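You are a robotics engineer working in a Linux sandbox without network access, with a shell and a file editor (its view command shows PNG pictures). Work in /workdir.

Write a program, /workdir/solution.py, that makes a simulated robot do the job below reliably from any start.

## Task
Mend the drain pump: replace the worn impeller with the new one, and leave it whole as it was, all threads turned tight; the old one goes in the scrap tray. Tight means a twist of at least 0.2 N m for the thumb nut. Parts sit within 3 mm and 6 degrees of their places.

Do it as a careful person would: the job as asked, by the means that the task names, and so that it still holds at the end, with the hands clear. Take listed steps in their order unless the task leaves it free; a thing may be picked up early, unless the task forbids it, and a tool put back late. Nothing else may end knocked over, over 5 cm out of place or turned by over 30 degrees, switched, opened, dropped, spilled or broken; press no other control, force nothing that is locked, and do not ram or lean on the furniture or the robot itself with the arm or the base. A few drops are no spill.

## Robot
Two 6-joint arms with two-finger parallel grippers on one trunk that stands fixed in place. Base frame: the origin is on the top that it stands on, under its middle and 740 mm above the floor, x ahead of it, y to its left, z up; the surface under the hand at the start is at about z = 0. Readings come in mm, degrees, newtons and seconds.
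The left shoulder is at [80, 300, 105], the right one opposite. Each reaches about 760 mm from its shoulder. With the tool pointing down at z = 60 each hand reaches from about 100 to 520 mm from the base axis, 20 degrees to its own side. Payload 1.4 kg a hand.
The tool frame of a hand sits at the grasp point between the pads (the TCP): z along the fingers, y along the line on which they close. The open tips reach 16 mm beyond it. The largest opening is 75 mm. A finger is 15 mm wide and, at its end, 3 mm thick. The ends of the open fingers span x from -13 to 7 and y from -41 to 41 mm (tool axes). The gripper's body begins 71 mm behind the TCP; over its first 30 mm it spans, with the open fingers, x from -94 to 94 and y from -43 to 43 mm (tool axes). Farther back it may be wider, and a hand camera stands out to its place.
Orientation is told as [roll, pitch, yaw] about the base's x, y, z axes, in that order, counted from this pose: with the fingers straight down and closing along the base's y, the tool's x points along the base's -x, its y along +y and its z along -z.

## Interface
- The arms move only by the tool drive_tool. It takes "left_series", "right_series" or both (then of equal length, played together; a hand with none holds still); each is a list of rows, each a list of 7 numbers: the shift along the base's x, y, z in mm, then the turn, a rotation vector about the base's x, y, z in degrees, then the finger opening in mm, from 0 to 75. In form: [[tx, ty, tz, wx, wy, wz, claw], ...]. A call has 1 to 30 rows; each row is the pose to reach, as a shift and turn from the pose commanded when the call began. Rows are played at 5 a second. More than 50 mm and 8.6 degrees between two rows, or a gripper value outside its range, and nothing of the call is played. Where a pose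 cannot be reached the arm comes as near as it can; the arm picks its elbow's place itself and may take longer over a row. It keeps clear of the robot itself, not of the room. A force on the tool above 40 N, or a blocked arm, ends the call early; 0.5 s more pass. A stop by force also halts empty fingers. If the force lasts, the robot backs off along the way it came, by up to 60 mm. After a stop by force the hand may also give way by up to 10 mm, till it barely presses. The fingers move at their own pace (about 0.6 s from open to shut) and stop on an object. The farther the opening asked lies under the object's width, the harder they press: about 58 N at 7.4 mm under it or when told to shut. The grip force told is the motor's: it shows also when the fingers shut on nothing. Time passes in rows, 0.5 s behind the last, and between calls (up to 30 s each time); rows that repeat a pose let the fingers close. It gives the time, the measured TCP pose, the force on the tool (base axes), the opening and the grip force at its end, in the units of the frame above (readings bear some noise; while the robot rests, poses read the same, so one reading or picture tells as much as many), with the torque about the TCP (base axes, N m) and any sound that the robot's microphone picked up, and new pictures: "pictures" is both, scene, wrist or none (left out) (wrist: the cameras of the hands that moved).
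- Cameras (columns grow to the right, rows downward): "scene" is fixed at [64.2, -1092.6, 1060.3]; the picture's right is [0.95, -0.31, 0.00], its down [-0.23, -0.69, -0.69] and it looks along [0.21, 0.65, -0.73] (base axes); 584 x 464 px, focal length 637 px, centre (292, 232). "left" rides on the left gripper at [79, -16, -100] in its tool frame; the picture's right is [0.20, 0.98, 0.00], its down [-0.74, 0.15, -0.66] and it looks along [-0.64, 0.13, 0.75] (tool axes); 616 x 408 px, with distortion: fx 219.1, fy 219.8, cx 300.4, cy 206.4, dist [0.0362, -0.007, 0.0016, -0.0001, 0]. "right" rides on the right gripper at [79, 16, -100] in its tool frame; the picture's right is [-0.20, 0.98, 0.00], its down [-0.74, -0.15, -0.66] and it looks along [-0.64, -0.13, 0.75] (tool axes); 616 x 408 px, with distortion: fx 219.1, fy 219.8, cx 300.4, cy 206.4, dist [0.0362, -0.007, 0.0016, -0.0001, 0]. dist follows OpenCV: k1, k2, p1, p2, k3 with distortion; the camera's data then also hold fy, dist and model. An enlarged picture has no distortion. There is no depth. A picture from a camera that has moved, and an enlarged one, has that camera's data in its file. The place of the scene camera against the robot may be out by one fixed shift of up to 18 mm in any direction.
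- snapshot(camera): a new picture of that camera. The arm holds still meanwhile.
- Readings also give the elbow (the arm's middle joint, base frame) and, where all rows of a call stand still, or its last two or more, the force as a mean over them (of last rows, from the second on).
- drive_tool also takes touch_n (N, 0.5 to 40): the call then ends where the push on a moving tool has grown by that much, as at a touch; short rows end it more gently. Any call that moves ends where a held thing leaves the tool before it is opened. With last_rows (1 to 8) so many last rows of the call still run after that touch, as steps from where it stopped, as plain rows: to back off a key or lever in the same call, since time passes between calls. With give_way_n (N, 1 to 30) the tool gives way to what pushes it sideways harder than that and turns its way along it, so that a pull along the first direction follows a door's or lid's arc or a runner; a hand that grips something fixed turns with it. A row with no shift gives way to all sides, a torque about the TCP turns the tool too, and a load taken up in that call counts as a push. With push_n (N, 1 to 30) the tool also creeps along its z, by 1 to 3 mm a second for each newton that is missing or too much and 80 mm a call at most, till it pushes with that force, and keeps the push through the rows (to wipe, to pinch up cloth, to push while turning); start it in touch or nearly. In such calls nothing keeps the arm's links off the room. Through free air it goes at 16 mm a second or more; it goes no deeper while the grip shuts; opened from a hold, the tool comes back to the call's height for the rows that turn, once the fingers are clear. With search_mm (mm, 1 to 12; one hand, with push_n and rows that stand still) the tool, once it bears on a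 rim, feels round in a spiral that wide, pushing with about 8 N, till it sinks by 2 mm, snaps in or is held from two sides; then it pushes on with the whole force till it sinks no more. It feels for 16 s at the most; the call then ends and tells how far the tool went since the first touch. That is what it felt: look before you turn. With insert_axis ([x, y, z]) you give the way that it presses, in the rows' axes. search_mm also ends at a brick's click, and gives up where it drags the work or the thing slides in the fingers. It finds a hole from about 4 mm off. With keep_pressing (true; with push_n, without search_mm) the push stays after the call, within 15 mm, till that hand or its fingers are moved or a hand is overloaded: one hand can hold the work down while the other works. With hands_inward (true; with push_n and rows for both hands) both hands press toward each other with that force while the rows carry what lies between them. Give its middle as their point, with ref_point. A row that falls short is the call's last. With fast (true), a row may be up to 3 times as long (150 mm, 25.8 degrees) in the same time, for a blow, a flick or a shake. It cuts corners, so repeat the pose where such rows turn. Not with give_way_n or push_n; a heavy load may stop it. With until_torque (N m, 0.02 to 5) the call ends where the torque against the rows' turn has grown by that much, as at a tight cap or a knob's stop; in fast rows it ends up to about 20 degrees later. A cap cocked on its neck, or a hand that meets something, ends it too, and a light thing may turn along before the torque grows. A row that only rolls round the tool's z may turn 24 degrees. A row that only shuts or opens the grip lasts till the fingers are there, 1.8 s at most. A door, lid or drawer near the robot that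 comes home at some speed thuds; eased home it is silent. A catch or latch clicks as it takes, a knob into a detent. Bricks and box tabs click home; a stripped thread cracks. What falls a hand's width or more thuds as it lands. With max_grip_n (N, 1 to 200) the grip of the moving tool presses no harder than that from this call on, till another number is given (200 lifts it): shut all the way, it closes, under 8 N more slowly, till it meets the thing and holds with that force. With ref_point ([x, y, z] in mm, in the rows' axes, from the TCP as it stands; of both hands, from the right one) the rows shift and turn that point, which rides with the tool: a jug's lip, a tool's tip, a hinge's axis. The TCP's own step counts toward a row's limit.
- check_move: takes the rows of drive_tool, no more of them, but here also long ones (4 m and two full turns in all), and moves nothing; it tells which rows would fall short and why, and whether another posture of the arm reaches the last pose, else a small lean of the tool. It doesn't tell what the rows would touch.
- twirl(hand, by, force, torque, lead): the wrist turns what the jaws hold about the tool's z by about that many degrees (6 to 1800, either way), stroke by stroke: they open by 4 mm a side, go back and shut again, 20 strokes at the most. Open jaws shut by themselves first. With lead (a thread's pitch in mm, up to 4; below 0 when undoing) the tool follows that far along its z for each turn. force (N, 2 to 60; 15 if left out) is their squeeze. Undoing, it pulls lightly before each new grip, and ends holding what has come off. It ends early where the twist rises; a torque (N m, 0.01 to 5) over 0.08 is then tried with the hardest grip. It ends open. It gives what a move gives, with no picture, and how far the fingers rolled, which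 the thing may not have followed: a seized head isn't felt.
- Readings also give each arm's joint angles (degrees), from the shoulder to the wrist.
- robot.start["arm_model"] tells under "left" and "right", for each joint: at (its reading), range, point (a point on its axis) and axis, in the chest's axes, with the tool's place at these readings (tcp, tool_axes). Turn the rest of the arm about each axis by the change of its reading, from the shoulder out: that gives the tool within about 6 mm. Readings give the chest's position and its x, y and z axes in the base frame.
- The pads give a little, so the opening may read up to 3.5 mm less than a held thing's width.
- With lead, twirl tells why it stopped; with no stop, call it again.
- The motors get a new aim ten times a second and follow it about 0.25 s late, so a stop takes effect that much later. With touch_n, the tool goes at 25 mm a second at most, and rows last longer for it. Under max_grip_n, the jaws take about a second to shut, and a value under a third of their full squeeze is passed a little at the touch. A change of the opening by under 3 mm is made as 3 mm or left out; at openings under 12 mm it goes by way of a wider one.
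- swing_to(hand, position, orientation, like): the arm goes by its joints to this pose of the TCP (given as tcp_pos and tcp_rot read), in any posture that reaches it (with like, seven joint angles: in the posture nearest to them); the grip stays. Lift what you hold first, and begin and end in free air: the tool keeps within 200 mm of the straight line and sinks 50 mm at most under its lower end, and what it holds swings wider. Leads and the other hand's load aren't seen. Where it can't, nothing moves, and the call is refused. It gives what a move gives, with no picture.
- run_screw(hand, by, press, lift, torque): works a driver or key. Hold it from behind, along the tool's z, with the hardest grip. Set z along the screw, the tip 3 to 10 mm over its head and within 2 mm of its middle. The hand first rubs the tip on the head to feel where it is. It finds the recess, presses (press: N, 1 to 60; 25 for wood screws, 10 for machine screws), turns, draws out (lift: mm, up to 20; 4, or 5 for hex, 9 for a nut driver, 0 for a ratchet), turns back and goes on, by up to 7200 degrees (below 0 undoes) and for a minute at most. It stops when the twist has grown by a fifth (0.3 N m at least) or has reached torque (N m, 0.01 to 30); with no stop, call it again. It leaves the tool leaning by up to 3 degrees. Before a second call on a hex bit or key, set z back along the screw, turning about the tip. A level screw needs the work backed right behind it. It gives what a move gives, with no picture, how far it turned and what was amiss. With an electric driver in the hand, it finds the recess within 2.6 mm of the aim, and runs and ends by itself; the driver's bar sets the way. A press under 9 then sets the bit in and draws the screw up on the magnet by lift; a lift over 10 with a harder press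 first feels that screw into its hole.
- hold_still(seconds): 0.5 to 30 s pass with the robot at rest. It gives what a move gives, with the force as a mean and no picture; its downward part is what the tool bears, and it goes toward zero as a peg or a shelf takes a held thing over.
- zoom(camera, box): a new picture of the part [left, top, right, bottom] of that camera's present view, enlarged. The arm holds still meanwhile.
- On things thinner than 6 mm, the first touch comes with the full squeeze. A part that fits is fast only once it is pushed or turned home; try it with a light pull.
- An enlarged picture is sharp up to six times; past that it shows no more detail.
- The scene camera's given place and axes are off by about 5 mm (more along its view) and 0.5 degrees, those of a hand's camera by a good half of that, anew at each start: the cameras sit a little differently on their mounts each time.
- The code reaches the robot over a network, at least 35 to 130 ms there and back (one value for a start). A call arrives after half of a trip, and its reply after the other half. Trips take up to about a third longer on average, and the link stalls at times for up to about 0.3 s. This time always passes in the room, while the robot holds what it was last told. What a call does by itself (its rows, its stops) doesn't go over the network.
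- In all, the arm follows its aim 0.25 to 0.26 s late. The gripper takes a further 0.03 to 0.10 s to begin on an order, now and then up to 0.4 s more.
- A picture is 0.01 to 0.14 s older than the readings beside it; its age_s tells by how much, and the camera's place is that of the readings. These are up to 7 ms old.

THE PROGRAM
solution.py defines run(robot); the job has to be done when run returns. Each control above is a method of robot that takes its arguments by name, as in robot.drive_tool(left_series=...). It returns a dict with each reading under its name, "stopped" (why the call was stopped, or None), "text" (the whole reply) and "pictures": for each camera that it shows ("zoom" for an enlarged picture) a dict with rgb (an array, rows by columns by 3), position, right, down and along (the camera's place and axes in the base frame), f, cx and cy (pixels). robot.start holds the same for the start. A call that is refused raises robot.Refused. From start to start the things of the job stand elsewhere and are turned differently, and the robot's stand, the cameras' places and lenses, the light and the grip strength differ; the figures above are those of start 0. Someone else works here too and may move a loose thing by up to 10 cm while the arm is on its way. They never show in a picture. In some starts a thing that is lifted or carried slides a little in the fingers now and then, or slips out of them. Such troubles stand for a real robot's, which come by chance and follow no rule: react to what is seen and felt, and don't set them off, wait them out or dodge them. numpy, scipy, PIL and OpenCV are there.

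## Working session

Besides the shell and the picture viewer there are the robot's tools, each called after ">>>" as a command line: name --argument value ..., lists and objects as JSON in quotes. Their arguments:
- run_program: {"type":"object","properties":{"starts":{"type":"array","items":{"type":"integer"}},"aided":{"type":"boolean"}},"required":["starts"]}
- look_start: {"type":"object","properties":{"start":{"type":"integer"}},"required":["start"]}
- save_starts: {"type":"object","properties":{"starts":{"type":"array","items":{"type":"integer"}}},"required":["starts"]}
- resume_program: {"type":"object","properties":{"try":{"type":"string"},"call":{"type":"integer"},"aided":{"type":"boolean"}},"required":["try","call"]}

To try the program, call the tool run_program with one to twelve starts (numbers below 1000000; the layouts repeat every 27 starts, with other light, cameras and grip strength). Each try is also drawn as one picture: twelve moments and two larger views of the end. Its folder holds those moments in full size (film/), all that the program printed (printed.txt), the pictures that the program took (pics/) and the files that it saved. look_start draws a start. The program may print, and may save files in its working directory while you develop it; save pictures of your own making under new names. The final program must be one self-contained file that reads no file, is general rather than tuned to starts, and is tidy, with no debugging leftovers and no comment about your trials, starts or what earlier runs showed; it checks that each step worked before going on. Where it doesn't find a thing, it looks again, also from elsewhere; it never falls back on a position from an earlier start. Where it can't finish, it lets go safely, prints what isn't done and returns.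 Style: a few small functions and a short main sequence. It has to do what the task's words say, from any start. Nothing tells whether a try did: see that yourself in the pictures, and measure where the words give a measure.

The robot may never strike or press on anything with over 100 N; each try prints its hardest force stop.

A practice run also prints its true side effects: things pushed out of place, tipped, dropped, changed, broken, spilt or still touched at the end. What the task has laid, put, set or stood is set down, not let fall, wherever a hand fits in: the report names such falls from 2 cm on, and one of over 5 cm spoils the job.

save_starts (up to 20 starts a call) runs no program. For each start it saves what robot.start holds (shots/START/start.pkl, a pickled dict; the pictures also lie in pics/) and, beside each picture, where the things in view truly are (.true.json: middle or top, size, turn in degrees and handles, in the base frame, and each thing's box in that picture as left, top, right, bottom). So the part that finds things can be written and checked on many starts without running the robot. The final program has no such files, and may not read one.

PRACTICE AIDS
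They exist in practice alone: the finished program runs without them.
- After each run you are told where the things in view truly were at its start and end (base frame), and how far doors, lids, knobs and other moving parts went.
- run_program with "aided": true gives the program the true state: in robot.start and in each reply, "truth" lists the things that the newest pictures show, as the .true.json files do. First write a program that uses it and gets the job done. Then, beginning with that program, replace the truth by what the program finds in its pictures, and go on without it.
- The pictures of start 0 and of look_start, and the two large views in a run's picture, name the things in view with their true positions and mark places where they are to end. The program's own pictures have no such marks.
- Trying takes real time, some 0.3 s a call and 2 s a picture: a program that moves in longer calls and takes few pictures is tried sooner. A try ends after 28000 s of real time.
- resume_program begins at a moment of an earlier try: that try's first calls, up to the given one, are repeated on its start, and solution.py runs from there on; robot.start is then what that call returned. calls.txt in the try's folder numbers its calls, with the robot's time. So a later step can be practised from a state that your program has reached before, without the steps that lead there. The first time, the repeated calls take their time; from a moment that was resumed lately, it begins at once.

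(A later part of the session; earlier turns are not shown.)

>>> run_program --starts '[0,2,5,7,10,14,19,23]' --aided true

```text
start 0: the program ran to its end; ended at 616 s after 429 calls; force stops 0; side effects: pump nut is still touched; pump nut was dropped, not set down; picture: runs/053_start0/film.png
truly, at the start (base frame, mm): drain pump motor middle [253.0, -267.0, 51.0], turned -95.0 degrees; new impeller middle [254.0, -454.0, 12.0], turned -139.0 degrees; pump cover middle [249.0, -267.0, 96.0], turned -95.0 degrees; thumb nut middle [309.0, -272.0, 99.0], turned -95.0 degrees; thumb nut middle [230.0, -216.0, 99.0], turned -95.0 degrees; thumb nut middle [220.0, -312.0, 99.0], turned -95.0 degrees; pump scrap top [424.0, -205.0, 4.0], turned -88.0 degrees; coiled drain hose middle [460.0, 260.0, 39.0], turned -90.0 degrees; scrap tray middle [424.0, -205.0, 14.0], turned -88.0 degrees; leaflet middle [663.0, -375.0, 133.0], turned -76.0 degrees
truly, at the end (base frame, mm): drain pump motor middle [253.0, -267.0, 51.0], turned -95.0 degrees; new impeller middle [433.0, -224.0, 16.0], turned -64.0 degrees; pump cover middle [250.0, -267.0, 96.0], turned -95.0 degrees; thumb nut middle [343.0, -89.0, 14.0], turned 130.0 degrees; thumb nut middle [230.0, -216.0, 99.0], turned -95.0 degrees; thumb nut middle [221.0, -313.0, 99.0], turned -95.0 degrees; pump scrap top [434.0, -204.0, 4.0], turned -91.0 degrees; scrap tray middle [434.0, -204.0, 14.0], turned -91.0 degrees; coiled drain hose middle [460.0, 260.0, 39.0], turned -90.0 degrees; leaflet middle [663.0, -375.0, 133.0], turned -76.0 degrees
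['tray:ok77', 'pump:ok18', 'tray:ok18', 'pump:ok16', 'open:ok88', 'pump:ok48', 'open:ok17']

start 2: the program ran to its end; ended at 1376 s after 931 calls; force stops 0; side effects: pump nut on the floor; picture: runs/053_start2/film.png
truly, at the start (base frame, mm): drain pump motor middle [216.0, -115.0, 51.0], turned -18.0 degrees; new impeller middle [479.0, -357.0, 12.0], turned -171.0 degrees; pump cover middle [215.0, -118.0, 96.0], turned -18.0 degrees; thumb nut middle [233.0, -61.0, 99.0], turned -18.0 degrees; thumb nut middle [161.0, -126.0, 99.0], turned -18.0 degrees; pump scrap top [430.0, -73.0, 4.0], turned -22.0 degrees; coiled drain hose middle [460.0, 310.0, 39.0], turned -90.0 degrees; scrap tray middle [430.0, -73.0, 14.0], turned -22.0 degrees; leaflet middle [676.0, -241.0, 133.0], turned -90.0 degrees; tool case middle [470.0, -730.0, 58.0], turned -2.0 degrees
truly, at the end (base frame, mm): drain pump motor middle [216.0, -114.0, 51.0], turned -19.0 degrees; new impeller middle [434.0, -70.0, 16.0], turned -111.0 degrees; pump cover middle [215.0, -117.0, 96.0], turned -19.0 degrees; thumb nut middle [161.0, -125.0, 99.0], turned -19.0 degrees; thumb nut middle [253.0, -156.0, 99.0], turned -19.0 degrees; pump scrap top [429.0, -73.0, 4.0], turned -22.0 degrees; coiled drain hose middle [460.0, 310.0, 39.0], turned -90.0 degrees; scrap tray middle [429.0, -73.0, 14.0], turned -22.0 degrees; leaflet middle [685.0, -239.0, 133.0], turned -89.0 degrees
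['tray:ok70', 'pump:FAIL the thumb nut is not to be found']

start 5: the program ran to its end; ended at 2255 s after 1519 calls; force stops 0; side effects: pump nut on the floor; picture: runs/053_start5/film.png
truly, at the start (base frame, mm): drain pump motor middle [456.0, -314.0, 51.0], turned -106.0 degrees; new impeller middle [245.0, -280.0, 12.0], turned 28.0 degrees; pump cover middle [452.0, -314.0, 96.0], turned -106.0 degrees; thumb nut middle [510.0, -330.0, 99.0], turned -106.0 degrees; thumb nut middle [442.0, -260.0, 99.0], turned -106.0 degrees; thumb nut middle [416.0, -354.0, 99.0], turned -105.0 degrees; pump scrap top [395.0, -99.0, 4.0], turned -111.0 degrees; coiled drain hose middle [460.0, 210.0, 39.0], turned -90.0 degrees; tool case middle [470.0, -830.0, 58.0], turned -2.0 degrees; scrap tray middle [395.0, -99.0, 14.0], turned -111.0 degrees
truly, at the end (base frame, mm): drain pump motor middle [453.0, -318.0, 51.0], turned -106.0 degrees; new impeller middle [210.0, -494.0, 12.0], turned -77.0 degrees; pump cover middle [449.0, -317.0, 96.0], turned -106.0 degrees; thumb nut middle [560.0, -387.0, 12.0], turned -93.0 degrees; thumb nut middle [413.0, -357.0, 99.0], turned -105.0 degrees; pump scrap top [244.0, -313.0, 4.0], turned -34.0 degrees; leaflet middle [686.0, -357.0, 133.0], turned -88.0 degrees; scrap tray middle [244.0, -313.0, 14.0], turned -34.0 degrees; coiled drain hose middle [460.0, 210.0, 39.0], turned -90.0 degrees; tool case middle [470.0, -830.0, 58.0], turned -2.0 degrees
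['tray:FAIL the thumb nut is not to be found', 'pump:FAIL the thumb nut is not to be found']

start 7: the program ran to its end; ended at 1528 s after 1009 calls; force stops 0; side effects: pump nut on the floor; pump nut is still touched; picture: runs/053_start7/film.png
truly, at the start (base frame, mm): drain pump motor middle [379.0, -368.0, 51.0], turned -144.0 degrees; new impeller middle [382.0, -564.0, 12.0], turned -25.0 degrees; pump cover middle [377.0, -365.0, 96.0], turned -144.0 degrees; thumb nut middle [412.0, -413.0, 99.0], turned -144.0 degrees; thumb nut middle [402.0, -317.0, 99.0], turned -144.0 degrees; thumb nut middle [324.0, -374.0, 99.0], turned -144.0 degrees; pump scrap top [285.0, -120.0, 4.0], turned -104.0 degrees; coiled drain hose middle [460.0, 210.0, 39.0], turned -90.0 degrees; tool case middle [470.0, -830.0, 58.0], turned -2.0 degrees; scrap tray middle [285.0, -120.0, 14.0], turned -104.0 degrees
truly, at the end (base frame, mm): drain pump motor middle [380.0, -368.0, 51.0], turned -144.0 degrees; new impeller middle [300.0, -102.0, 16.0], turned 19.0 degrees; pump cover middle [378.0, -365.0, 96.0], turned -144.0 degrees; thumb nut middle [303.0, -509.0, 19.0], turned 56.0 degrees; thumb nut middle [324.0, -374.0, 99.0], turned -144.0 degrees; pump scrap top [285.0, -120.0, 4.0], turned -104.0 degrees; coiled drain hose middle [460.0, 210.0, 39.0], turned -90.0 degrees; tool case middle [470.0, -830.0, 58.0], turned -2.0 degrees; scrap tray middle [285.0, -120.0, 14.0], turned -104.0 degrees; leaflet middle [669.0, -355.0, 133.0], turned -81.0 degrees
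['tray:ok93', 'pump:FAIL the thumb nut is not to be found', 'open:ok98']

start 10: the program ran to its end; ended at 1410 s after 1153 calls; force stops 0; side effects: pump nut on the floor; picture: runs/053_start10/film.png
truly, at the start (base frame, mm): drain pump motor middle [302.0, 135.0, 51.0], turned 21.0 degrees; new impeller middle [458.0, 190.0, 12.0], turned 178.0 degrees; pump cover middle [304.0, 132.0, 96.0], turned 21.0 degrees; thumb nut middle [282.0, 187.0, 99.0], turned 21.0 degrees; thumb nut middle [267.0, 91.0, 99.0], turned 21.0 degrees; thumb nut middle [358.0, 127.0, 99.0], turned 21.0 degrees; pump scrap top [224.0, -88.0, 4.0], turned -29.0 degrees; leaflet middle [379.0, 359.0, 133.0], turned -2.0 degrees; scrap tray middle [224.0, -88.0, 14.0], turned -29.0 degrees
truly, at the end (base frame, mm): drain pump motor middle [302.0, 136.0, 51.0], turned 20.0 degrees; new impeller middle [226.0, -81.0, 16.0], turned 7.0 degrees; pump cover middle [303.0, 133.0, 96.0], turned 20.0 degrees; thumb nut middle [266.0, 93.0, 99.0], turned 20.0 degrees; thumb nut middle [357.0, 127.0, 99.0], turned 20.0 degrees; pump scrap top [224.0, -75.0, 4.0], turned -22.0 degrees; leaflet middle [379.0, 359.0, 133.0], turned -2.0 degrees; scrap tray middle [224.0, -75.0, 14.0], turned -22.0 degrees
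['tray:ok229', 'pump:FAIL the thumb nut is not to be found']

start 14: the program ran to its end; ended at 1690 s after 1075 calls; force stops 1, the hardest at 40 N; side effects: none; picture: runs/053_start14/film.png
truly, at the start (base frame, mm): drain pump motor middle [368.0, -318.0, 51.0], turned -118.0 degrees; new impeller middle [419.0, -577.0, 12.0], turned 163.0 degrees; pump cover middle [365.0, -317.0, 96.0], turned -118.0 degrees; thumb nut middle [418.0, -344.0, 99.0], turned -118.0 degrees; thumb nut middle [366.0, -262.0, 99.0], turned -118.0 degrees; thumb nut middle [321.0, -348.0, 99.0], turned -118.0 degrees; pump scrap top [307.0, -112.0, 4.0], turned -121.0 degrees; coiled drain hose middle [460.0, 210.0, 39.0], turned -90.0 degrees; tool case middle [470.0, -830.0, 58.0], turned -2.0 degrees; scrap tray middle [307.0, -112.0, 14.0], turned -121.0 degrees
truly, at the end (base frame, mm): drain pump motor middle [368.0, -320.0, 51.0], turned -116.0 degrees; new impeller middle [352.0, -537.0, 16.0], turned -19.0 degrees; pump cover middle [364.0, -318.0, 96.0], turned -116.0 degrees; thumb nut middle [318.0, -482.0, 13.0], turned -64.0 degrees; thumb nut middle [489.0, -281.0, 12.0], turned 97.0 degrees; thumb nut middle [201.0, 23.0, 9.0], turned 62.0 degrees; pump scrap top [364.0, -503.0, 4.0], turned -66.0 degrees; coiled drain hose middle [460.0, 210.0, 39.0], turned -90.0 degrees; scrap tray middle [364.0, -503.0, 14.0], turned -66.0 degrees
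['tray:FAIL the thumb nut is not where it should be', 'pump:ok83', 'open:FAIL the thumb nut is not where it should be', 'tray:FAIL the left arm stopped (out of reach)']

start 19: the program ran to its end; ended at 1400 s after 943 calls; force stops 0; side effects: pump nut is still touched; picture: runs/053_start19/film.png
truly, at the start (base frame, mm): drain pump motor middle [345.0, -144.0, 51.0], turned -149.0 degrees; new impeller middle [300.0, 79.0, 12.0], turned 113.0 degrees; pump cover middle [343.0, -141.0, 96.0], turned -149.0 degrees; thumb nut middle [374.0, -192.0, 99.0], turned -149.0 degrees; thumb nut middle [372.0, -95.0, 99.0], turned -149.0 degrees; thumb nut middle [289.0, -145.0, 99.0], turned -149.0 degrees; worn impeller middle [345.0, -144.0, 82.0], turned -149.0 degrees; pump scrap top [567.0, 34.0, 4.0], turned 97.0 degrees; leaflet middle [352.0, -363.0, 133.0], turned -179.0 degrees; scrap tray middle [567.0, 34.0, 14.0], turned 97.0 degrees
truly, at the end (base frame, mm): drain pump motor middle [339.0, -148.0, 51.0], turned -150.0 degrees; new impeller middle [569.0, 33.0, 16.0], turned 127.0 degrees; pump cover middle [337.0, -145.0, 96.0], turned -150.0 degrees; thumb nut middle [500.0, -22.0, 13.0], turned 7.0 degrees; thumb nut middle [309.0, 123.0, 16.0], turned -79.0 degrees; thumb nut middle [283.0, -147.0, 99.0], turned -150.0 degrees; pump scrap top [567.0, 34.0, 4.0], turned 97.0 degrees; scrap tray middle [567.0, 34.0, 14.0], turned 97.0 degrees
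solution.py:822: UserWarning: Gimbal lock detected. Setting third angle to zero since it is not possible to uniquely determine all angles.
  frame, quality = recognise(camera, part, model, place)
['pump:FAIL the thumb nut is not to be found', 'open:ok104']

start 23: the program ran to its end; ended at 1224 s after 991 calls; force stops 0; side effects: pump nut on the floor; picture: runs/053_start23/film.png
truly, at the start (base frame, mm): drain pump motor middle [382.0, -119.0, 51.0], turned -135.0 degrees; new impeller middle [245.0, -20.0, 12.0], turned 56.0 degrees; pump cover middle [380.0, -116.0, 96.0], turned -135.0 degrees; thumb nut middle [422.0, -158.0, 99.0], turned -135.0 degrees; thumb nut middle [397.0, -64.0, 99.0], turned -135.0 degrees; thumb nut middle [328.0, -133.0, 99.0], turned -135.0 degrees; leaflet middle [431.0, -352.0, 133.0], turned -135.0 degrees; scrap tray middle [330.0, 144.0, 14.0], turned -109.0 degrees; coiled drain hose middle [686.0, 247.0, 39.0], turned -135.0 degrees
truly, at the end (base frame, mm): drain pump motor middle [381.0, -122.0, 51.0], turned -137.0 degrees; pump cover middle [379.0, -120.0, 96.0], turned -137.0 degrees; thumb nut middle [398.0, -69.0, 99.0], turned -137.0 degrees; thumb nut middle [327.0, -135.0, 99.0], turned -137.0 degrees; scrap tray middle [328.0, 142.0, 14.0], turned -109.0 degrees; coiled drain hose middle [686.0, 247.0, 39.0], turned -135.0 degrees; leaflet middle [431.0, -352.0, 133.0], turned -135.0 degrees
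['tray:ok109', 'pump:ok94', 'open:ok15', 'pump:FAIL the thumb nut is not to be found']
```

```bash
cd /workdir; for s in 5 14; do echo "== $s"; grep -nE '^(STEP DROP|STEP FAIL|TROUBLE|  !!| tumble| aside|  lift|  covered)' runs/053_start$s/log.txt | sed -n '/DROP/,$p' | cut -c1-150 | head -14; done
```

```text
== 5
267:STEP DROP tray call 173
280: tumble 140.19 39.39 left 175.54 rim [-45.4  33.2  90.6  30.4  55.6  49.4] [345.6 -92.5  14.4] jam 3.57
292:TROUBLE the thumb nut is not where it should be
350: tumble 137.94 37.06 left 175.63 rim [-45.2  34.1  88.9  32.8  54.6  52.2] [345.2 -92.5  14.8] jam 0.94
369:TROUBLE the thumb nut is not where it should be
425: tumble 145.41 44.78 left 175.61 rim [-44.7  36.6  84.8  37.5  52.8  57.5] [347.4 -93.7  13. ] jam 3.01
443:TROUBLE the thumb nut is not where it should be
459: tumble 363.44 234.0 right 175.06 rim [ 29.    5.1 128.3  15.6 109.2 -28.7] [354.3 -92.7  13.6] jam 213.0
471:TROUBLE the thumb nut is not where it should be
487: tumble 165.56 31.91 right 175.92 rim [ 33.2   1.3 133.   10.6  98.1 -11.4] [346.2 -93.1  14.1] jam 17.11
498:TROUBLE the thumb nut is not where it should be
552:TROUBLE the thumb nut is not to be found
612:TROUBLE the thumb nut is not to be found
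670:TROUBLE the thumb nut is not to be found
== 14
187:STEP DROP tray call 124
200: tumble 494.25 358.48 right 175.97 rim [ 41.7  -1.  135.6   9.7  95.5  -7.6] [308.9 -63.5  13. ] jam 322.84
201:TROUBLE the thumb nut is not where it should be
217: tumble 511.28 375.53 right 176.05 rim [ 41.   -0.9 135.6   9.9  96.6  -9.1] [309.9 -64.8  12.8] jam 338.73
218:TROUBLE the thumb nut is not where it should be
234: tumble 520.38 419.68 right 176.55 rim [ 37.1  -2.6 140.5   2.7 106.  -18.6] [311.1 -65.2  11.7] jam 351.96
235:TROUBLE the thumb nut is not where it should be
255: tumble 325.84 226.46 right 171.38 rim [ 36.4 -10.1 143.8   6.  102.8 -14.7] [301.7 -86.2  24.5] jam 165.35
263:TROUBLE the thumb nut is not where it should be
283: tumble 415.95 315.9 right 173.0 rim [ 39.4 -10.9 144.9   4.2  94.9  -5.5] [302.4 -86.7  23.7] jam 230.54
291:TROUBLE the thumb nut is not where it should be
311: tumble 398.83 299.59 right 171.04 rim [ 36.3 -10.  143.9   5.7 102.8 -14.6] [302.4 -86.9  23.5] jam 185.3
319:TROUBLE the thumb nut is not where it should be
339: tumble 446.01 347.52 right 173.23 rim [ 30.8  -5.6 138.8  13.4 117.2 -34.8] [302.4 -87.   23.5] jam 271.81
```

```bash
cd /workdir && wc -l src/* && cat src/60_carry.py
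```

```text
  168 src/10_geometry.py
  135 src/20_shapes.py
  165 src/30_vision.py
   98 src/35_search.py
  171 src/40_hand.py
  220 src/50_cell.py
  260 src/60_carry.py
  141 src/70_nuts.py
  150 src/80_main.py
 1508 total
# ---------------------------------------------------------------- taking, setting down and fitting

NUDGES = (0, 0), (1.4, 0), (-1.4, 0), (0, 1.4), (0, -1.4)  # mm; tried in turn on a part that does not go home
LEANS = -36, -18, 0, 18, 36, 42  # of the fingers at a fallen nut; two of them 72 degrees apart stand it up


def sight(cell, hand, part, slack, base=None):
    """From one close picture, correct the pose of a part and of the one that it is on or above."""
    base = base or (cell.pump if part.carrier is cell.pump else part)
    middle = 0.6 * part.middle + 0.4 * base.middle
    view = hand.look(middle, 1.3 * norm(part.middle - middle) + part.radius + 8 + 1.5 * slack)
    axis, ray, ways = base.pose[:3, 2], middle - place_of(view.camera), yawed(-24, -16, -8, 8, 16, 24)
    if base in cell.nuts:
        ways = [NUT_FLIPPED] if abs(axis @ ray) < 0.87 * norm(ray) else []  # end on, both ends look alike
    if not any(cell.see(hand, view, base, doubt, ways if doubt > NEAR else ()) for doubt in sorted({slack, FAR})):
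        raise base.missing()
    if axis @ base.pose[:3, 2] < 0:
        raise Trouble(f"the {base.name} is the other way round")
    if part is not base and not any(cell.see(hand, view, part, doubt) for doubt in (2, 8)):
        raise part.missing()


def line_up(hand, look, goal, tolerance):
    """Look and move by turns until the hand stands at the pose that `goal` gives."""
    for attempt in range(10):
        look(NEAR if attempt else FAR)
        miss = apply(goal(), GRIP) - apply(hand.pose, GRIP)
        turned = norm(turn_between(hand.pose, goal()))
        note("  miss", miss, turned, hand.sag * 10)  # dev
        if max(norm(miss[:2]), abs(miss[2]) / 2, turned / 2) < tolerance * (1 + 0.15 * attempt):
            return
        hand.reach(goal())
    raise Trouble("the hand does not come to rest where it should")


def effort(hand, posts, tool, lift):
    return strain(hand, posts, tool, lift) + abs(joint_angles(hand.name, tool)[5] / 45) ** 3


def jam(cell, part, tool):
    """How badly its neighbours on the bench are in the way of the fingers as they close on a part."""
    gaps = np.full(len(PAD_SWEEP), 4.0)
    for other in cell.neighbours(part) if part.carrier is None else ():
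        points = apply(inv(other.pose) @ tool, PAD_SWEEP * (1, part.width / 2 + 10, 1))
        for solid in other.model:
            gaps = np.minimum(gaps, (points @ solid.planes[:, :3].T + solid.planes[:, 3]).max(1))
    return ((4 - gaps) ** 2).sum()


def plan_grip(cell, part, target):
    """The cost, the hand, and its pose in the part's frame, that best serve to take a part and to deliver it."""
    options = []
    for hand, lean in itertools.product(cell.hands, (10, 18, 26, 34, 42)):
        posts, grips = cell.posts(hand), [gripping(UP * part.grip, yaw, lean) for yaw in range(0, 360, 15)]
        taking, giving = ([effort(hand, posts, frame @ grip, part.entry + 15) for grip in grips]
                          for frame in (part.pose, target))
        stride, extra = part.period // 15, (lean / 15) ** 2 + 8 * (hand is not cell.busy)
        options += [(taking[i] + jam(cell, part, part.pose @ grip) + min(giving[i % stride::stride]) + extra,
                     hand, grip) for i, grip in enumerate(grips)]
    note(" plan", part.name, *[getattr(v, 'name', v) for v in min(options, key=lambda option: option[0])[:2]])  # dev
    return min(options, key=lambda option: option[0])


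def best_turn(cell, part, target):
    """Of the ways in which a held part may stand at a target, the cost of the easiest, and that way."""
    hand, posts = part.carrier, cell.posts(part.carrier)
    return min(((effort(hand, posts, target @ way @ inv(part.local), part.entry + 15), way) for way in part.turns()),
               key=lambda option: option[0])


def straddle(cell, hand, part, grip, claw):
    """Bring the open fingers down on both sides of a part."""
    above = part.height - part.grip + (10 if tilt_of(part.pose) < 45 else 18)
    travel(cell, hand, raised(grip(), above + 30), claw)
    line_up(hand, lambda slack: sight(cell, hand, part, slack), lambda: raised(grip(), above), 1.3)
    hand.rise(apply(grip(), GRIP)[2] - apply(hand.pose, GRIP)[2], step=7)


def lift(cell, hand, part):
    """Raise a gripped part. One that is still fast on the pump is only pulled lightly, and left."""
    before, pull = hand.pose[2, 3], (3.5 if part in cell.nuts else 7) + 0.013 * norm(part.middle - hand.shoulder)
    support, local = part.carrier, part.local
    part.settle(part.pose, hand)
    hand.rise(pull, step=4)
    note("  lift", hand.pose[2, 3] - before)  # dev
    if support is cell.pump:
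        if hand.pose[2, 3] < before + 3:
            part.carrier, part.local = support, local
            hand.rise(-pull)
            return False
        hand.rise(part.entry + 5, step=4)
    return True


def pick(cell, hand, part, grip):
    """Grip a part with the tool at a pose in the part's frame, and lift it."""
    straddle(cell, hand, part, lambda: part.pose @ grip, part.width + 16)
    sight(cell, hand, part, 2 * NEAR)
    width = part.height if abs(grip[2, 1]) > 0.7 else part.width
    hand.set_claw(width - 5)
    if not hand.grips or abs(hand.gap - width) > 3.5:
        raise part.missing()
    if not lift(cell, hand, part):
        raise Trouble(f"the {part.name} does not come off")


def let_go(part, support):
    hand = part.carrier
    part.settle(part.pose, support)
    hand.set_claw(part.width + 16)
    hand.rise(part.height - part.grip + 25, step=8)


def parking_spot(cell, hand, part, space=60, leeway=70):
    """A pose on the bare bench, on a part's side of the pump, with space for the hand and in its easy reach."""
    free, side = cell.bare.copy(), (part.middle - cell.pump.middle) * (1, 1, 0)
    for other in cell.standing():
        if other is not part:
            free &= distances(other.middle) > other.foot
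    room, away = distance_transform_edt(free) * CELL - part.radius, distances(hand.shoulder)
    cost = (distances(cell.pump.middle + side / max(norm(side) / 70, 1))
            + 4 * (abs(away - 300) - leeway).clip(0) + 2 * (170 - CELLS[..., 0]).clip(0)
            + 3 * (space - room).clip(0) + 1000 * ((room < 25) | (away < 190)) + 100 * (10 - room).clip(0))
    spot = CELLS[np.unravel_index(cost.argmin(), cost.shape)]
    return upright(*spot, yaw_of(part.pose) + bearing(spot - hand.shoulder) - bearing(part.middle - hand.shoulder))


def check_bare(cell, hand, part, spot):
    """Make sure that nothing has come to lie where a part is to be set down."""
    view, near = hand.overview(), distances(place_of(spot)) < part.radius + 8
    eye, solids = place_of(view.camera), hand.body() + placed(part.pose, part.model)
    open_to_view = np.zeros_like(near)
    open_to_view[near] = (first_hit(solids, eye, CELLS[near] - eye)[0] < 0) & view.shows(view.pixel(CELLS[near]))
    covered = binary_opening(open_to_view & ~view.bare_cells(shade=0.35), iterations=2)
    note("  covered", covered.sum(), open_to_view.sum(), near.sum())  # dev
    cell.bare &= ~covered
    if covered.any():
        raise Trouble(f"something lies where the {part.name} was to go")


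def put_down(cell, part, support, target):
    """Lower a held part onto the pose that `target` gives, until it stands, and let it go."""
    hand, way = part.carrier, best_turn(cell, part, target())[1]
    if not support:
        cell.bare &= distances(place_of(target())) > 10  # no spot is tried twice
    travel(cell, hand, raised(target() @ way @ inv(part.local), 50))
    if support:
        sight(cell, hand, support, FAR)
    else:
        check_bare(cell, hand, part, target())
    if cell.see(hand, hand.look(part.middle, part.radius + 20), part, 2 * NEAR):
        hand.reach(raised(target() @ way @ inv(part.local), 16))
    held_up = hand.lower(24 + part.pose[2, 3] - target()[2, 3])
    if held_up < 5:
        raise Trouble(f"the {part.name} found nothing to stand on")
    hand.rise(held_up - 2)
    let_go(part, support)
    sight(cell, hand, part, 2 * NEAR)


def drops(cell, hand, nut):
    """Tool poses, with their costs, in which a hand could let go of a fallen nut in an open place."""
    posts, spot = cell.posts(hand), apply(parking_spot(cell, hand, nut, space=120, leeway=15), UP * nut.grip)
    tools = [gripping(spot, yaw, lean) for yaw in range(0, 360, 20) for lean in LEANS]
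    return [(effort(hand, posts, tool, 20), tool) for tool in tools]


def best_drop(hand, tools, local):
    """The cost and the pose of a held nut that is set down upright, or else on its side and facing the hand."""
    options = [(np.inf, None)]
    for cost, tool in tools:
        end, outward = tool @ local, (place_of(tool) - hand.shoulder)[:2]
        off, facing = wrapped(tilt_of(end), 90), end[:2, 2] @ outward / norm(outward)
        if abs(off) < 27 and tilt_of(end) < 135:
            options.append((cost + (off / 10) ** 2 + (120 + 30 * facing) * (tilt_of(end) > 45), end))
    return min(options, key=lambda option: option[0])


def plan_rescue(cell, nut):
    """The cost, the hand and the grip, on rim or ends, to bring a stray nut nearer to standing in the open."""
    options, lying = [], 45 < tilt_of(nut.pose) < 135
    for hand in cell.hands:
        posts, tools = cell.posts(hand), drops(cell, hand, nut)
        for yaw, lean in itertools.product(range(0, 360, 90 if lying else 30), LEANS):
            tool = gripping(nut.middle, bearing(nut.pose[:3, 2]) + yaw, lean)
            taking = effort(hand, posts, tool, 20) + jam(cell, nut, tool)
            options.append((taking + best_drop(hand, tools, inv(tool) @ nut.pose)[0], taking, hand, tool))
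    _, cost, hand, tool = min(options, key=lambda option: option[0])
    note(" tumble", _, cost, hand.name, tilt_of(nut.pose), 'ends' if abs((inv(nut.pose) @ tool)[2, 1]) > .7 else 'rim', joint_angles(hand.name, tool), nut.middle, 'jam', jam(cell, nut, tool))  # dev
    return cost, hand, inv(nut.pose) @ tool


def held_upright(part):
    return tilt_of(part.local) > 130


def set_aside(cell, part):
    """Put a held part on the bench."""
    hand = part.carrier
    cost, end = (0, parking_spot(cell, hand, part)) if held_upright(part) else best_drop(
        hand, drops(cell, hand, part), part.local)
    note(" aside", cost, end is not None and tilt_of(end), end is not None and place_of(end))  # dev
    if cost > 150 + cell.effort_limit:
        raise Trouble(f"there is no room for the {part.name}")
    put_down(cell, part, None, lambda: end)


def take(cell, part, target):
    """Get a part into a hand that can bring it to a target, by way of the bench if need be."""
    for _ in range(5):
        if part.carrier not in cell.hands:
            cost, hand, grip = plan_grip(cell, part, target)
            if part in cell.nuts and part.carrier is None and (cost > AWKWARD or tilt_of(part.pose) > 20):
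                cost, hand, grip = plan_rescue(cell, part)
            if cost > cell.effort_limit:
                raise (cell.pump if part.carrier is cell.pump else part).missing()
            pick(cell, hand, part, grip)
        if held_upright(part) and best_turn(cell, part, target)[0] < 100 + cell.effort_limit:
            return
        set_aside(cell, part)
    raise Trouble(f"the {part.name} cannot be taken the right way")


def insert(cell, hand, part, nudge):
    """Line a held part up over its seat and lower it until it is held up; tells how high it is then."""
    def goal():
        return cell.pump.pose @ raised(part.seat, part.entry + 4) @ nudge @ inv(part.local)

    def look(slack):
        sight(cell, hand, part, slack, cell.pump)
        sight(cell, hand, part, 2)

    line_up(hand, look, goal, 0.6)
    note("  lined", true_rel(cell, part))  # dev
    held_up = hand.lower(part.entry + 20)
    look(NEAR)
    note("  inserted", held_up, true_rel(cell, part))  # dev
    hand.rise(held_up - 2)
    return cell.over_seat(part)


def put_on_pump(cell, part, rests_at):
    """Thread a held part onto its studs or shaft, until it is at most `rests_at` over its seat."""
    hand = part.carrier
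    part.seat = part.seat @ best_turn(cell, part, cell.pump.pose @ part.seat)[1]
    travel(cell, hand, cell.pump.pose @ raised(part.seat, part.entry + 29) @ inv(part.local))
    nudges = [upright(x, y, 0, 50 * (x + y) / part.radius) for x, y in NUDGES]
    if part is cell.new:
        nudges += yawed(30, 15, -15)  # the corners of the shaft may point elsewhere
    for nudge in nudges:
        height = insert(cell, hand, part, nudge)
        if height < rests_at:
            let_go(part, cell.pump)
            sight(cell, hand, part, NEAR)
            note("  released", true_rel(cell, part))  # dev
            return
        hand.rise(part.entry + 10 - height, step=4)
    raise Trouble(f"the {part.name} does not go home")
```

```bash
cd /workdir && cat src/70_nuts.py src/80_main.py
```

```text
# ---------------------------------------------------------------- turning the nuts

PITCH, THREAD = 1.0, 6.0  # mm a turn; height over the seat at which a nut leaves its thread
OPEN, LIGHT, FIRM = 38.0, 22.5, 10.0  # finger openings asked for at a nut
PINCH, PAD_RATE = 23.0, 7.8  # N of the light grip, which slips on a seated nut; N per mm of the opening
TWIST = 0.38  # N m, beyond the joints' friction


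def plan_strokes(cell, nut):
    """The hand, its lean and the yaws (in the pump's frame) between which it best turns a nut."""
    options = []
    for hand, lean in itertools.product(cell.hands, (10, 15, 20, 25)):
        posts = cell.posts(hand)
        yaws = bearing(nut.middle - hand.shoulder) - yaw_of(cell.pump.pose) + np.arange(-110, 111, 10)
        strains = [strain(hand, posts, cell.pump.pose @ gripping(apply(nut.seat, UP * nut.grip), yaw, lean), 12)
                   for yaw in yaws]
        options += [(max(strains[i - 1:j + 2]) + 500 / (j - i) + (lean / 10) ** 2, hand, lean, yaws[i], yaws[j])
                    for i, j in itertools.combinations(range(1, len(yaws) - 1), 2) if j - i >= 6]
    note(" strokes", [round(float(v)) if not isinstance(v, Hand) else v.name for v in min(options, key=lambda option: option[0])])  # dev
    return min(options, key=lambda option: option[0])[1:]


class Strokes:
    """A hand at a nut that turns it stroke by stroke; `way` is 1 to undo it and -1 to do it up."""

    def __init__(self, cell, nut, way):
        self.cell, self.nut, self.way, self.offset = cell, nut, way, np.zeros(3)
        self.hand, self.lean, *ends = plan_strokes(cell, nut)
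        self.start, self.sweep = ends[way < 0], ends[1] - ends[0]
        self.lead, self.friction = PITCH * self.sweep / 360, []
        straddle(cell, self.hand, nut, lambda: self.grip(self.sweep / 2), OPEN)
        self.go_back(self.sweep / 2, gain=0.9)
        for _ in range(3):
            if norm(self.miss) > 1.5:
                self.go_back(30, gain=0.7)
        self.hand.set_claw(LIGHT)
        self.light = LIGHT + np.clip((self.hand.read("gripper_force") - PINCH) / PAD_RATE, -1.3, 1.3)
        self.hand.set_claw(OPEN)

    @property
    def height(self):
        return self.cell.over_seat(self.nut)

    @property
    def miss(self):
        """How far the hand has to go to be on the nut at the start of a stroke."""
        return apply(self.grip(0), GRIP) - self.offset - apply(self.hand.pose, GRIP)

    def grip(self, angle, press=0.0):
        """The tool's pose on the nut, so many degrees into a stroke."""
        point = place_of(self.nut.local) + UP * (self.nut.grip + self.way * PITCH * angle / 360 - press)
        return pose(self.offset) @ self.cell.pump.pose @ gripping(point, self.start + self.way * angle, self.lean)

    def twist(self):
        return -self.way * self.hand.read("ft_torque")[2]

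    def way_forth(self, angle, press):
        return [self.grip(a, press) for a in (*np.linspace(0, angle, 1 + int(np.ceil(angle / 20))), angle)]

    def way_back(self, angle):
        """Back to the start of the stroke and a little beyond, so that the joints' friction is taken up."""
        return [self.grip(a) for a in (angle, *np.linspace(angle, -10, 2 + int(angle / 20))[1:], 0)]

    def go_back(self, angle, gain=0.4):
        self.hand.play(self.way_back(angle), OPEN, swing=21)
        self.correct(gain)

    def correct(self, gain=0.4):
        """Allow for the arm's lag, and see where the nut is now."""
        self.offset = self.offset + gain * self.miss
        sight(self.cell, self.hand, self.nut, NEAR)
        self.friction.append(self.twist())
        note("  stroke", self.height, self.miss, self.twist(), true('drain pump motor'), true_of(self.nut, self.nut.pose), int(time.time() - DEV['t0']))  # dev

    def quick(self, tighter=0.0, press=0.0):
        forth, back = self.way_forth(self.sweep, press), self.way_back(self.sweep)
        claws = [OPEN] + [self.light - tighter] * len(forth) + [OPEN] * len(back)
        self.hand.play([self.grip(0)] + forth + back, claws, swing=21)
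        self.correct()

    def draw_off(self):
        """A stroke with a light pull, short if little thread is left; tells whether the nut has come off."""
        angle = min(max(360 * (THREAD - self.height) / PITCH, 60), self.sweep)
        self.hand.play([self.grip(0)] * 2, [OPEN, self.light])
        self.hand.play(self.way_forth(angle, -2), swing=21)
        if lift(self.cell, self.hand, self.nut):
            self.hand.set_claw(FIRM)
            return True
        self.go_back(angle)
        return False

    def creep(self, angles, claw, limit, press=0.0):
        """Turn in steps until the twist has grown to a limit; gives the last angle and the twist."""
        self.hand.set_claw(claw)
        for angle in angles:
            self.hand.play([self.grip(angle, press)] * 2, swing=21)
            twist = self.twist() - np.median(self.friction)
            note("   creep", angle, twist, turn_between(self.hand.aim, self.hand.pose)[2], self.hand.read("force"), self.hand.gap)  # dev
            if twist > limit:
                break
        return angle, twist

    def careful(self):
        """A stroke that stops where the nut meets its seat and then tightens; gives the twist once it is tight."""
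        before = self.cell.pump.pose
        angle, twist = self.creep(np.arange(20, self.sweep, 20), self.light, 0.13)
        if twist > 0.13:
            angle, twist = self.creep(angle + np.arange(0, 25, 2), FIRM, TWIST, press=8)
            self.hand.play([self.grip(angle - 2)])
        self.hand.set_claw(OPEN)
        self.go_back(angle)
        pump_slides = abs(turn_between(before, self.cell.pump.pose)[2]) > 4
        return twist if twist > (0.7 * TWIST if pump_slides else TWIST) else None


def unscrew(cell, nut):
    """Turn a nut up its thread until the hand has it."""
    strokes = Strokes(cell, nut, 1)
    first = strokes.height
    for turned in np.arange(0, 3600, strokes.sweep):
        stuck = turned > 350 and strokes.height < first + 0.5
        if strokes.height < THREAD - 1.6 and turned < 2400:
            strokes.quick(tighter=stuck * turned / 250)
        elif strokes.draw_off():
            return
    raise Trouble("a thumb nut does not come undone")


def screw_tight(cell, nut):
    strokes = Strokes(cell, nut, -1)
    seated_by = 360 * (strokes.height + 1) / PITCH
    for turned in np.arange(0, 4500, strokes.sweep):
        if strokes.height > 1.1 + strokes.lead and turned < seated_by:
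            strokes.quick(press=2 * (strokes.height > THREAD - 1))
        elif twist := strokes.careful():
            print(f"A thumb nut is tight, at {twist:.2f} N m.")
            strokes.hand.rise(30, step=8)
            return
    raise Trouble("a thumb nut does not get tight")


# ---------------------------------------------------------------- the job

TRIES = 14


def hover(cell, part):
    """Take a hand to where it has a good look at a part."""
    cost, hand, grip = plan_grip(cell, part, part.pose)
    if cost > cell.effort_limit:
        raise (cell.pump if part.carrier is cell.pump else part).missing()
    travel(cell, hand, raised(part.pose @ grip, 50), 75)
    return hand


def study(cell, part):
    """See from close by which way the outlet points, so that the cover can be put back that way."""
    hand = hover(cell, part)
    if not cell.see(hand, hand.look(cell.pump.middle, 110), cell.pump, FAR, yawed(120, 240)):
        raise cell.pump.missing()


def park(cell, part):
    """Take a part off the pump and stand it on the bench."""
    if part.carrier is cell.pump and part in cell.nuts:
        unscrew(cell, part)
    elif part.carrier is cell.pump:
        take(cell, part, parking_spot(cell, cell.busy, part))
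    if part.carrier in cell.hands:
        set_aside(cell, part)


def confirm(cell, part):
    """See that a part lies on the pump or in the tray, as it is thought to."""
    if part.carrier is cell.tray:
        sight(cell, hover(cell, part), cell.tray, FAR)
    sight(cell, cell.busy, part, FAR)


def scrap(cell, part):
    """Lay a part in the tray, or see that it still lies there."""
    if part.carrier is cell.tray:
        return confirm(cell, part)
    take(cell, part, cell.tray.pose @ TRAY_FLOOR)
    put_down(cell, part, cell.tray, lambda: cell.tray.pose @ TRAY_FLOOR)


def mount(cell, part):
    """Put a part on the pump, and do it up if it is a nut."""
    rests_at = THREAD + 2.5 if part in cell.nuts else 3
    if part.carrier is not cell.pump or cell.over_seat(part) > rests_at:
        take(cell, part, cell.pump.pose @ part.seat)
        put_on_pump(cell, part, rests_at)
    if cell.over_seat(part) > rests_at:
        raise Trouble(f"the {part.name} has not gone home")
    if part in cell.nuts:
        screw_tight(cell, part)
    part.local = part.seat


def seen_on(cell, part, support, local):
    """Whether a missing part shows on the pump or the tray, about at a pose in that one's frame."""
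    before = part.carrier, part.local
    part.carrier, part.local = support, local
    with contextlib.suppress(Trouble):
        confirm(cell, part)
    if part.lost:
        part.carrier, part.local = before
    return part.known


def recover(cell, part):
    """Look for a missing part on its studs or shaft, in the tray, and on the bench."""
    over_pump = part.seat is not None and norm((part.middle - cell.pump.middle)[:2]) < 100
    if over_pump and seen_on(cell, part, cell.pump, raised(part.seat, THREAD / 2)):
        return
    if part is cell.worn and seen_on(cell, part, cell.tray, TRAY_FLOOR):
        return
    find(cell, part)
    if part in cell.nuts:
        inspect(cell, part)


def back_off(cell):
    """After trouble: let go of whatever is not carried, and rise."""
    hand = cell.busy
    for part in cell.carried_by(hand):
        if not hand.grips:
            part.settle(part.pose, None)
        part.lost = not hand.grips
    if not cell.carried_by(hand):
        hand.set_claw(np.clip(hand.gap + 12, 45, 75))
    with contextlib.suppress(Trouble):
        hand.rise(np.clip(240 - hand.aim[2, 3], 0, 45), step=48)
    hand.sync()


def persist(cell, step, part):
    """Do a step; after trouble, back off, find out where things are and try again."""
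    for attempt in range(TRIES):
        cell.effort_limit = AWKWARD * (1 + attempt / 7)
        try:
            if attempt:
                back_off(cell)
            for other in cell.parts:
                if other.lost:
                    recover(cell, other)
            save_cell(cell)  # dev
            note("STEP", step.__name__, part.name, "call", DEV['calls'], int(time.time() - DEV['t0']))  # dev
            return step(cell, part)
        except Trouble as trouble:
            note("TROUBLE", trouble)  # dev
            print(f"Could not {step.__name__} the {part.name}: {trouble}.")
            reason = trouble
            if attempt:
                cell.busy.shun_goal(25)
    raise reason


def empty_hand(cell):
    """After giving up: stand whatever is still carried on the bench."""
    for _ in range(TRIES):
        with contextlib.suppress(Trouble):
            back_off(cell)
            for part in cell.carried_by(cell.busy):
                set_aside(cell, part)
            return


def plan(cell):
    return ([(study, cell.cover)] + [(park, nut) for nut in cell.nuts]
            + [(park, cell.cover), (scrap, cell.worn), (mount, cell.new), (mount, cell.cover)]
            + [(mount, nut) for nut in cell.nuts] + [(scrap, cell.worn)])


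def run(robot):
    cell = Cell(robot)
    steps = plan(cell)
    with contextlib.suppress(Trouble):  # what the survey misses is looked for before the first step
        survey(cell)
    try:
        while steps:
            persist(cell, *steps[0])
            del steps[0]
        print("The pump is mended.")
    except Trouble as trouble:
        print(f"Gave up: {trouble}. Not done:", ", ".join(f"{step.__name__} the {part.name}" for step, part in steps))
        empty_hand(cell)
    with contextlib.suppress(Trouble):
        retire(cell)
    note("DONE", DEV['calls'], int(time.time() - DEV['t0']))  # dev
```

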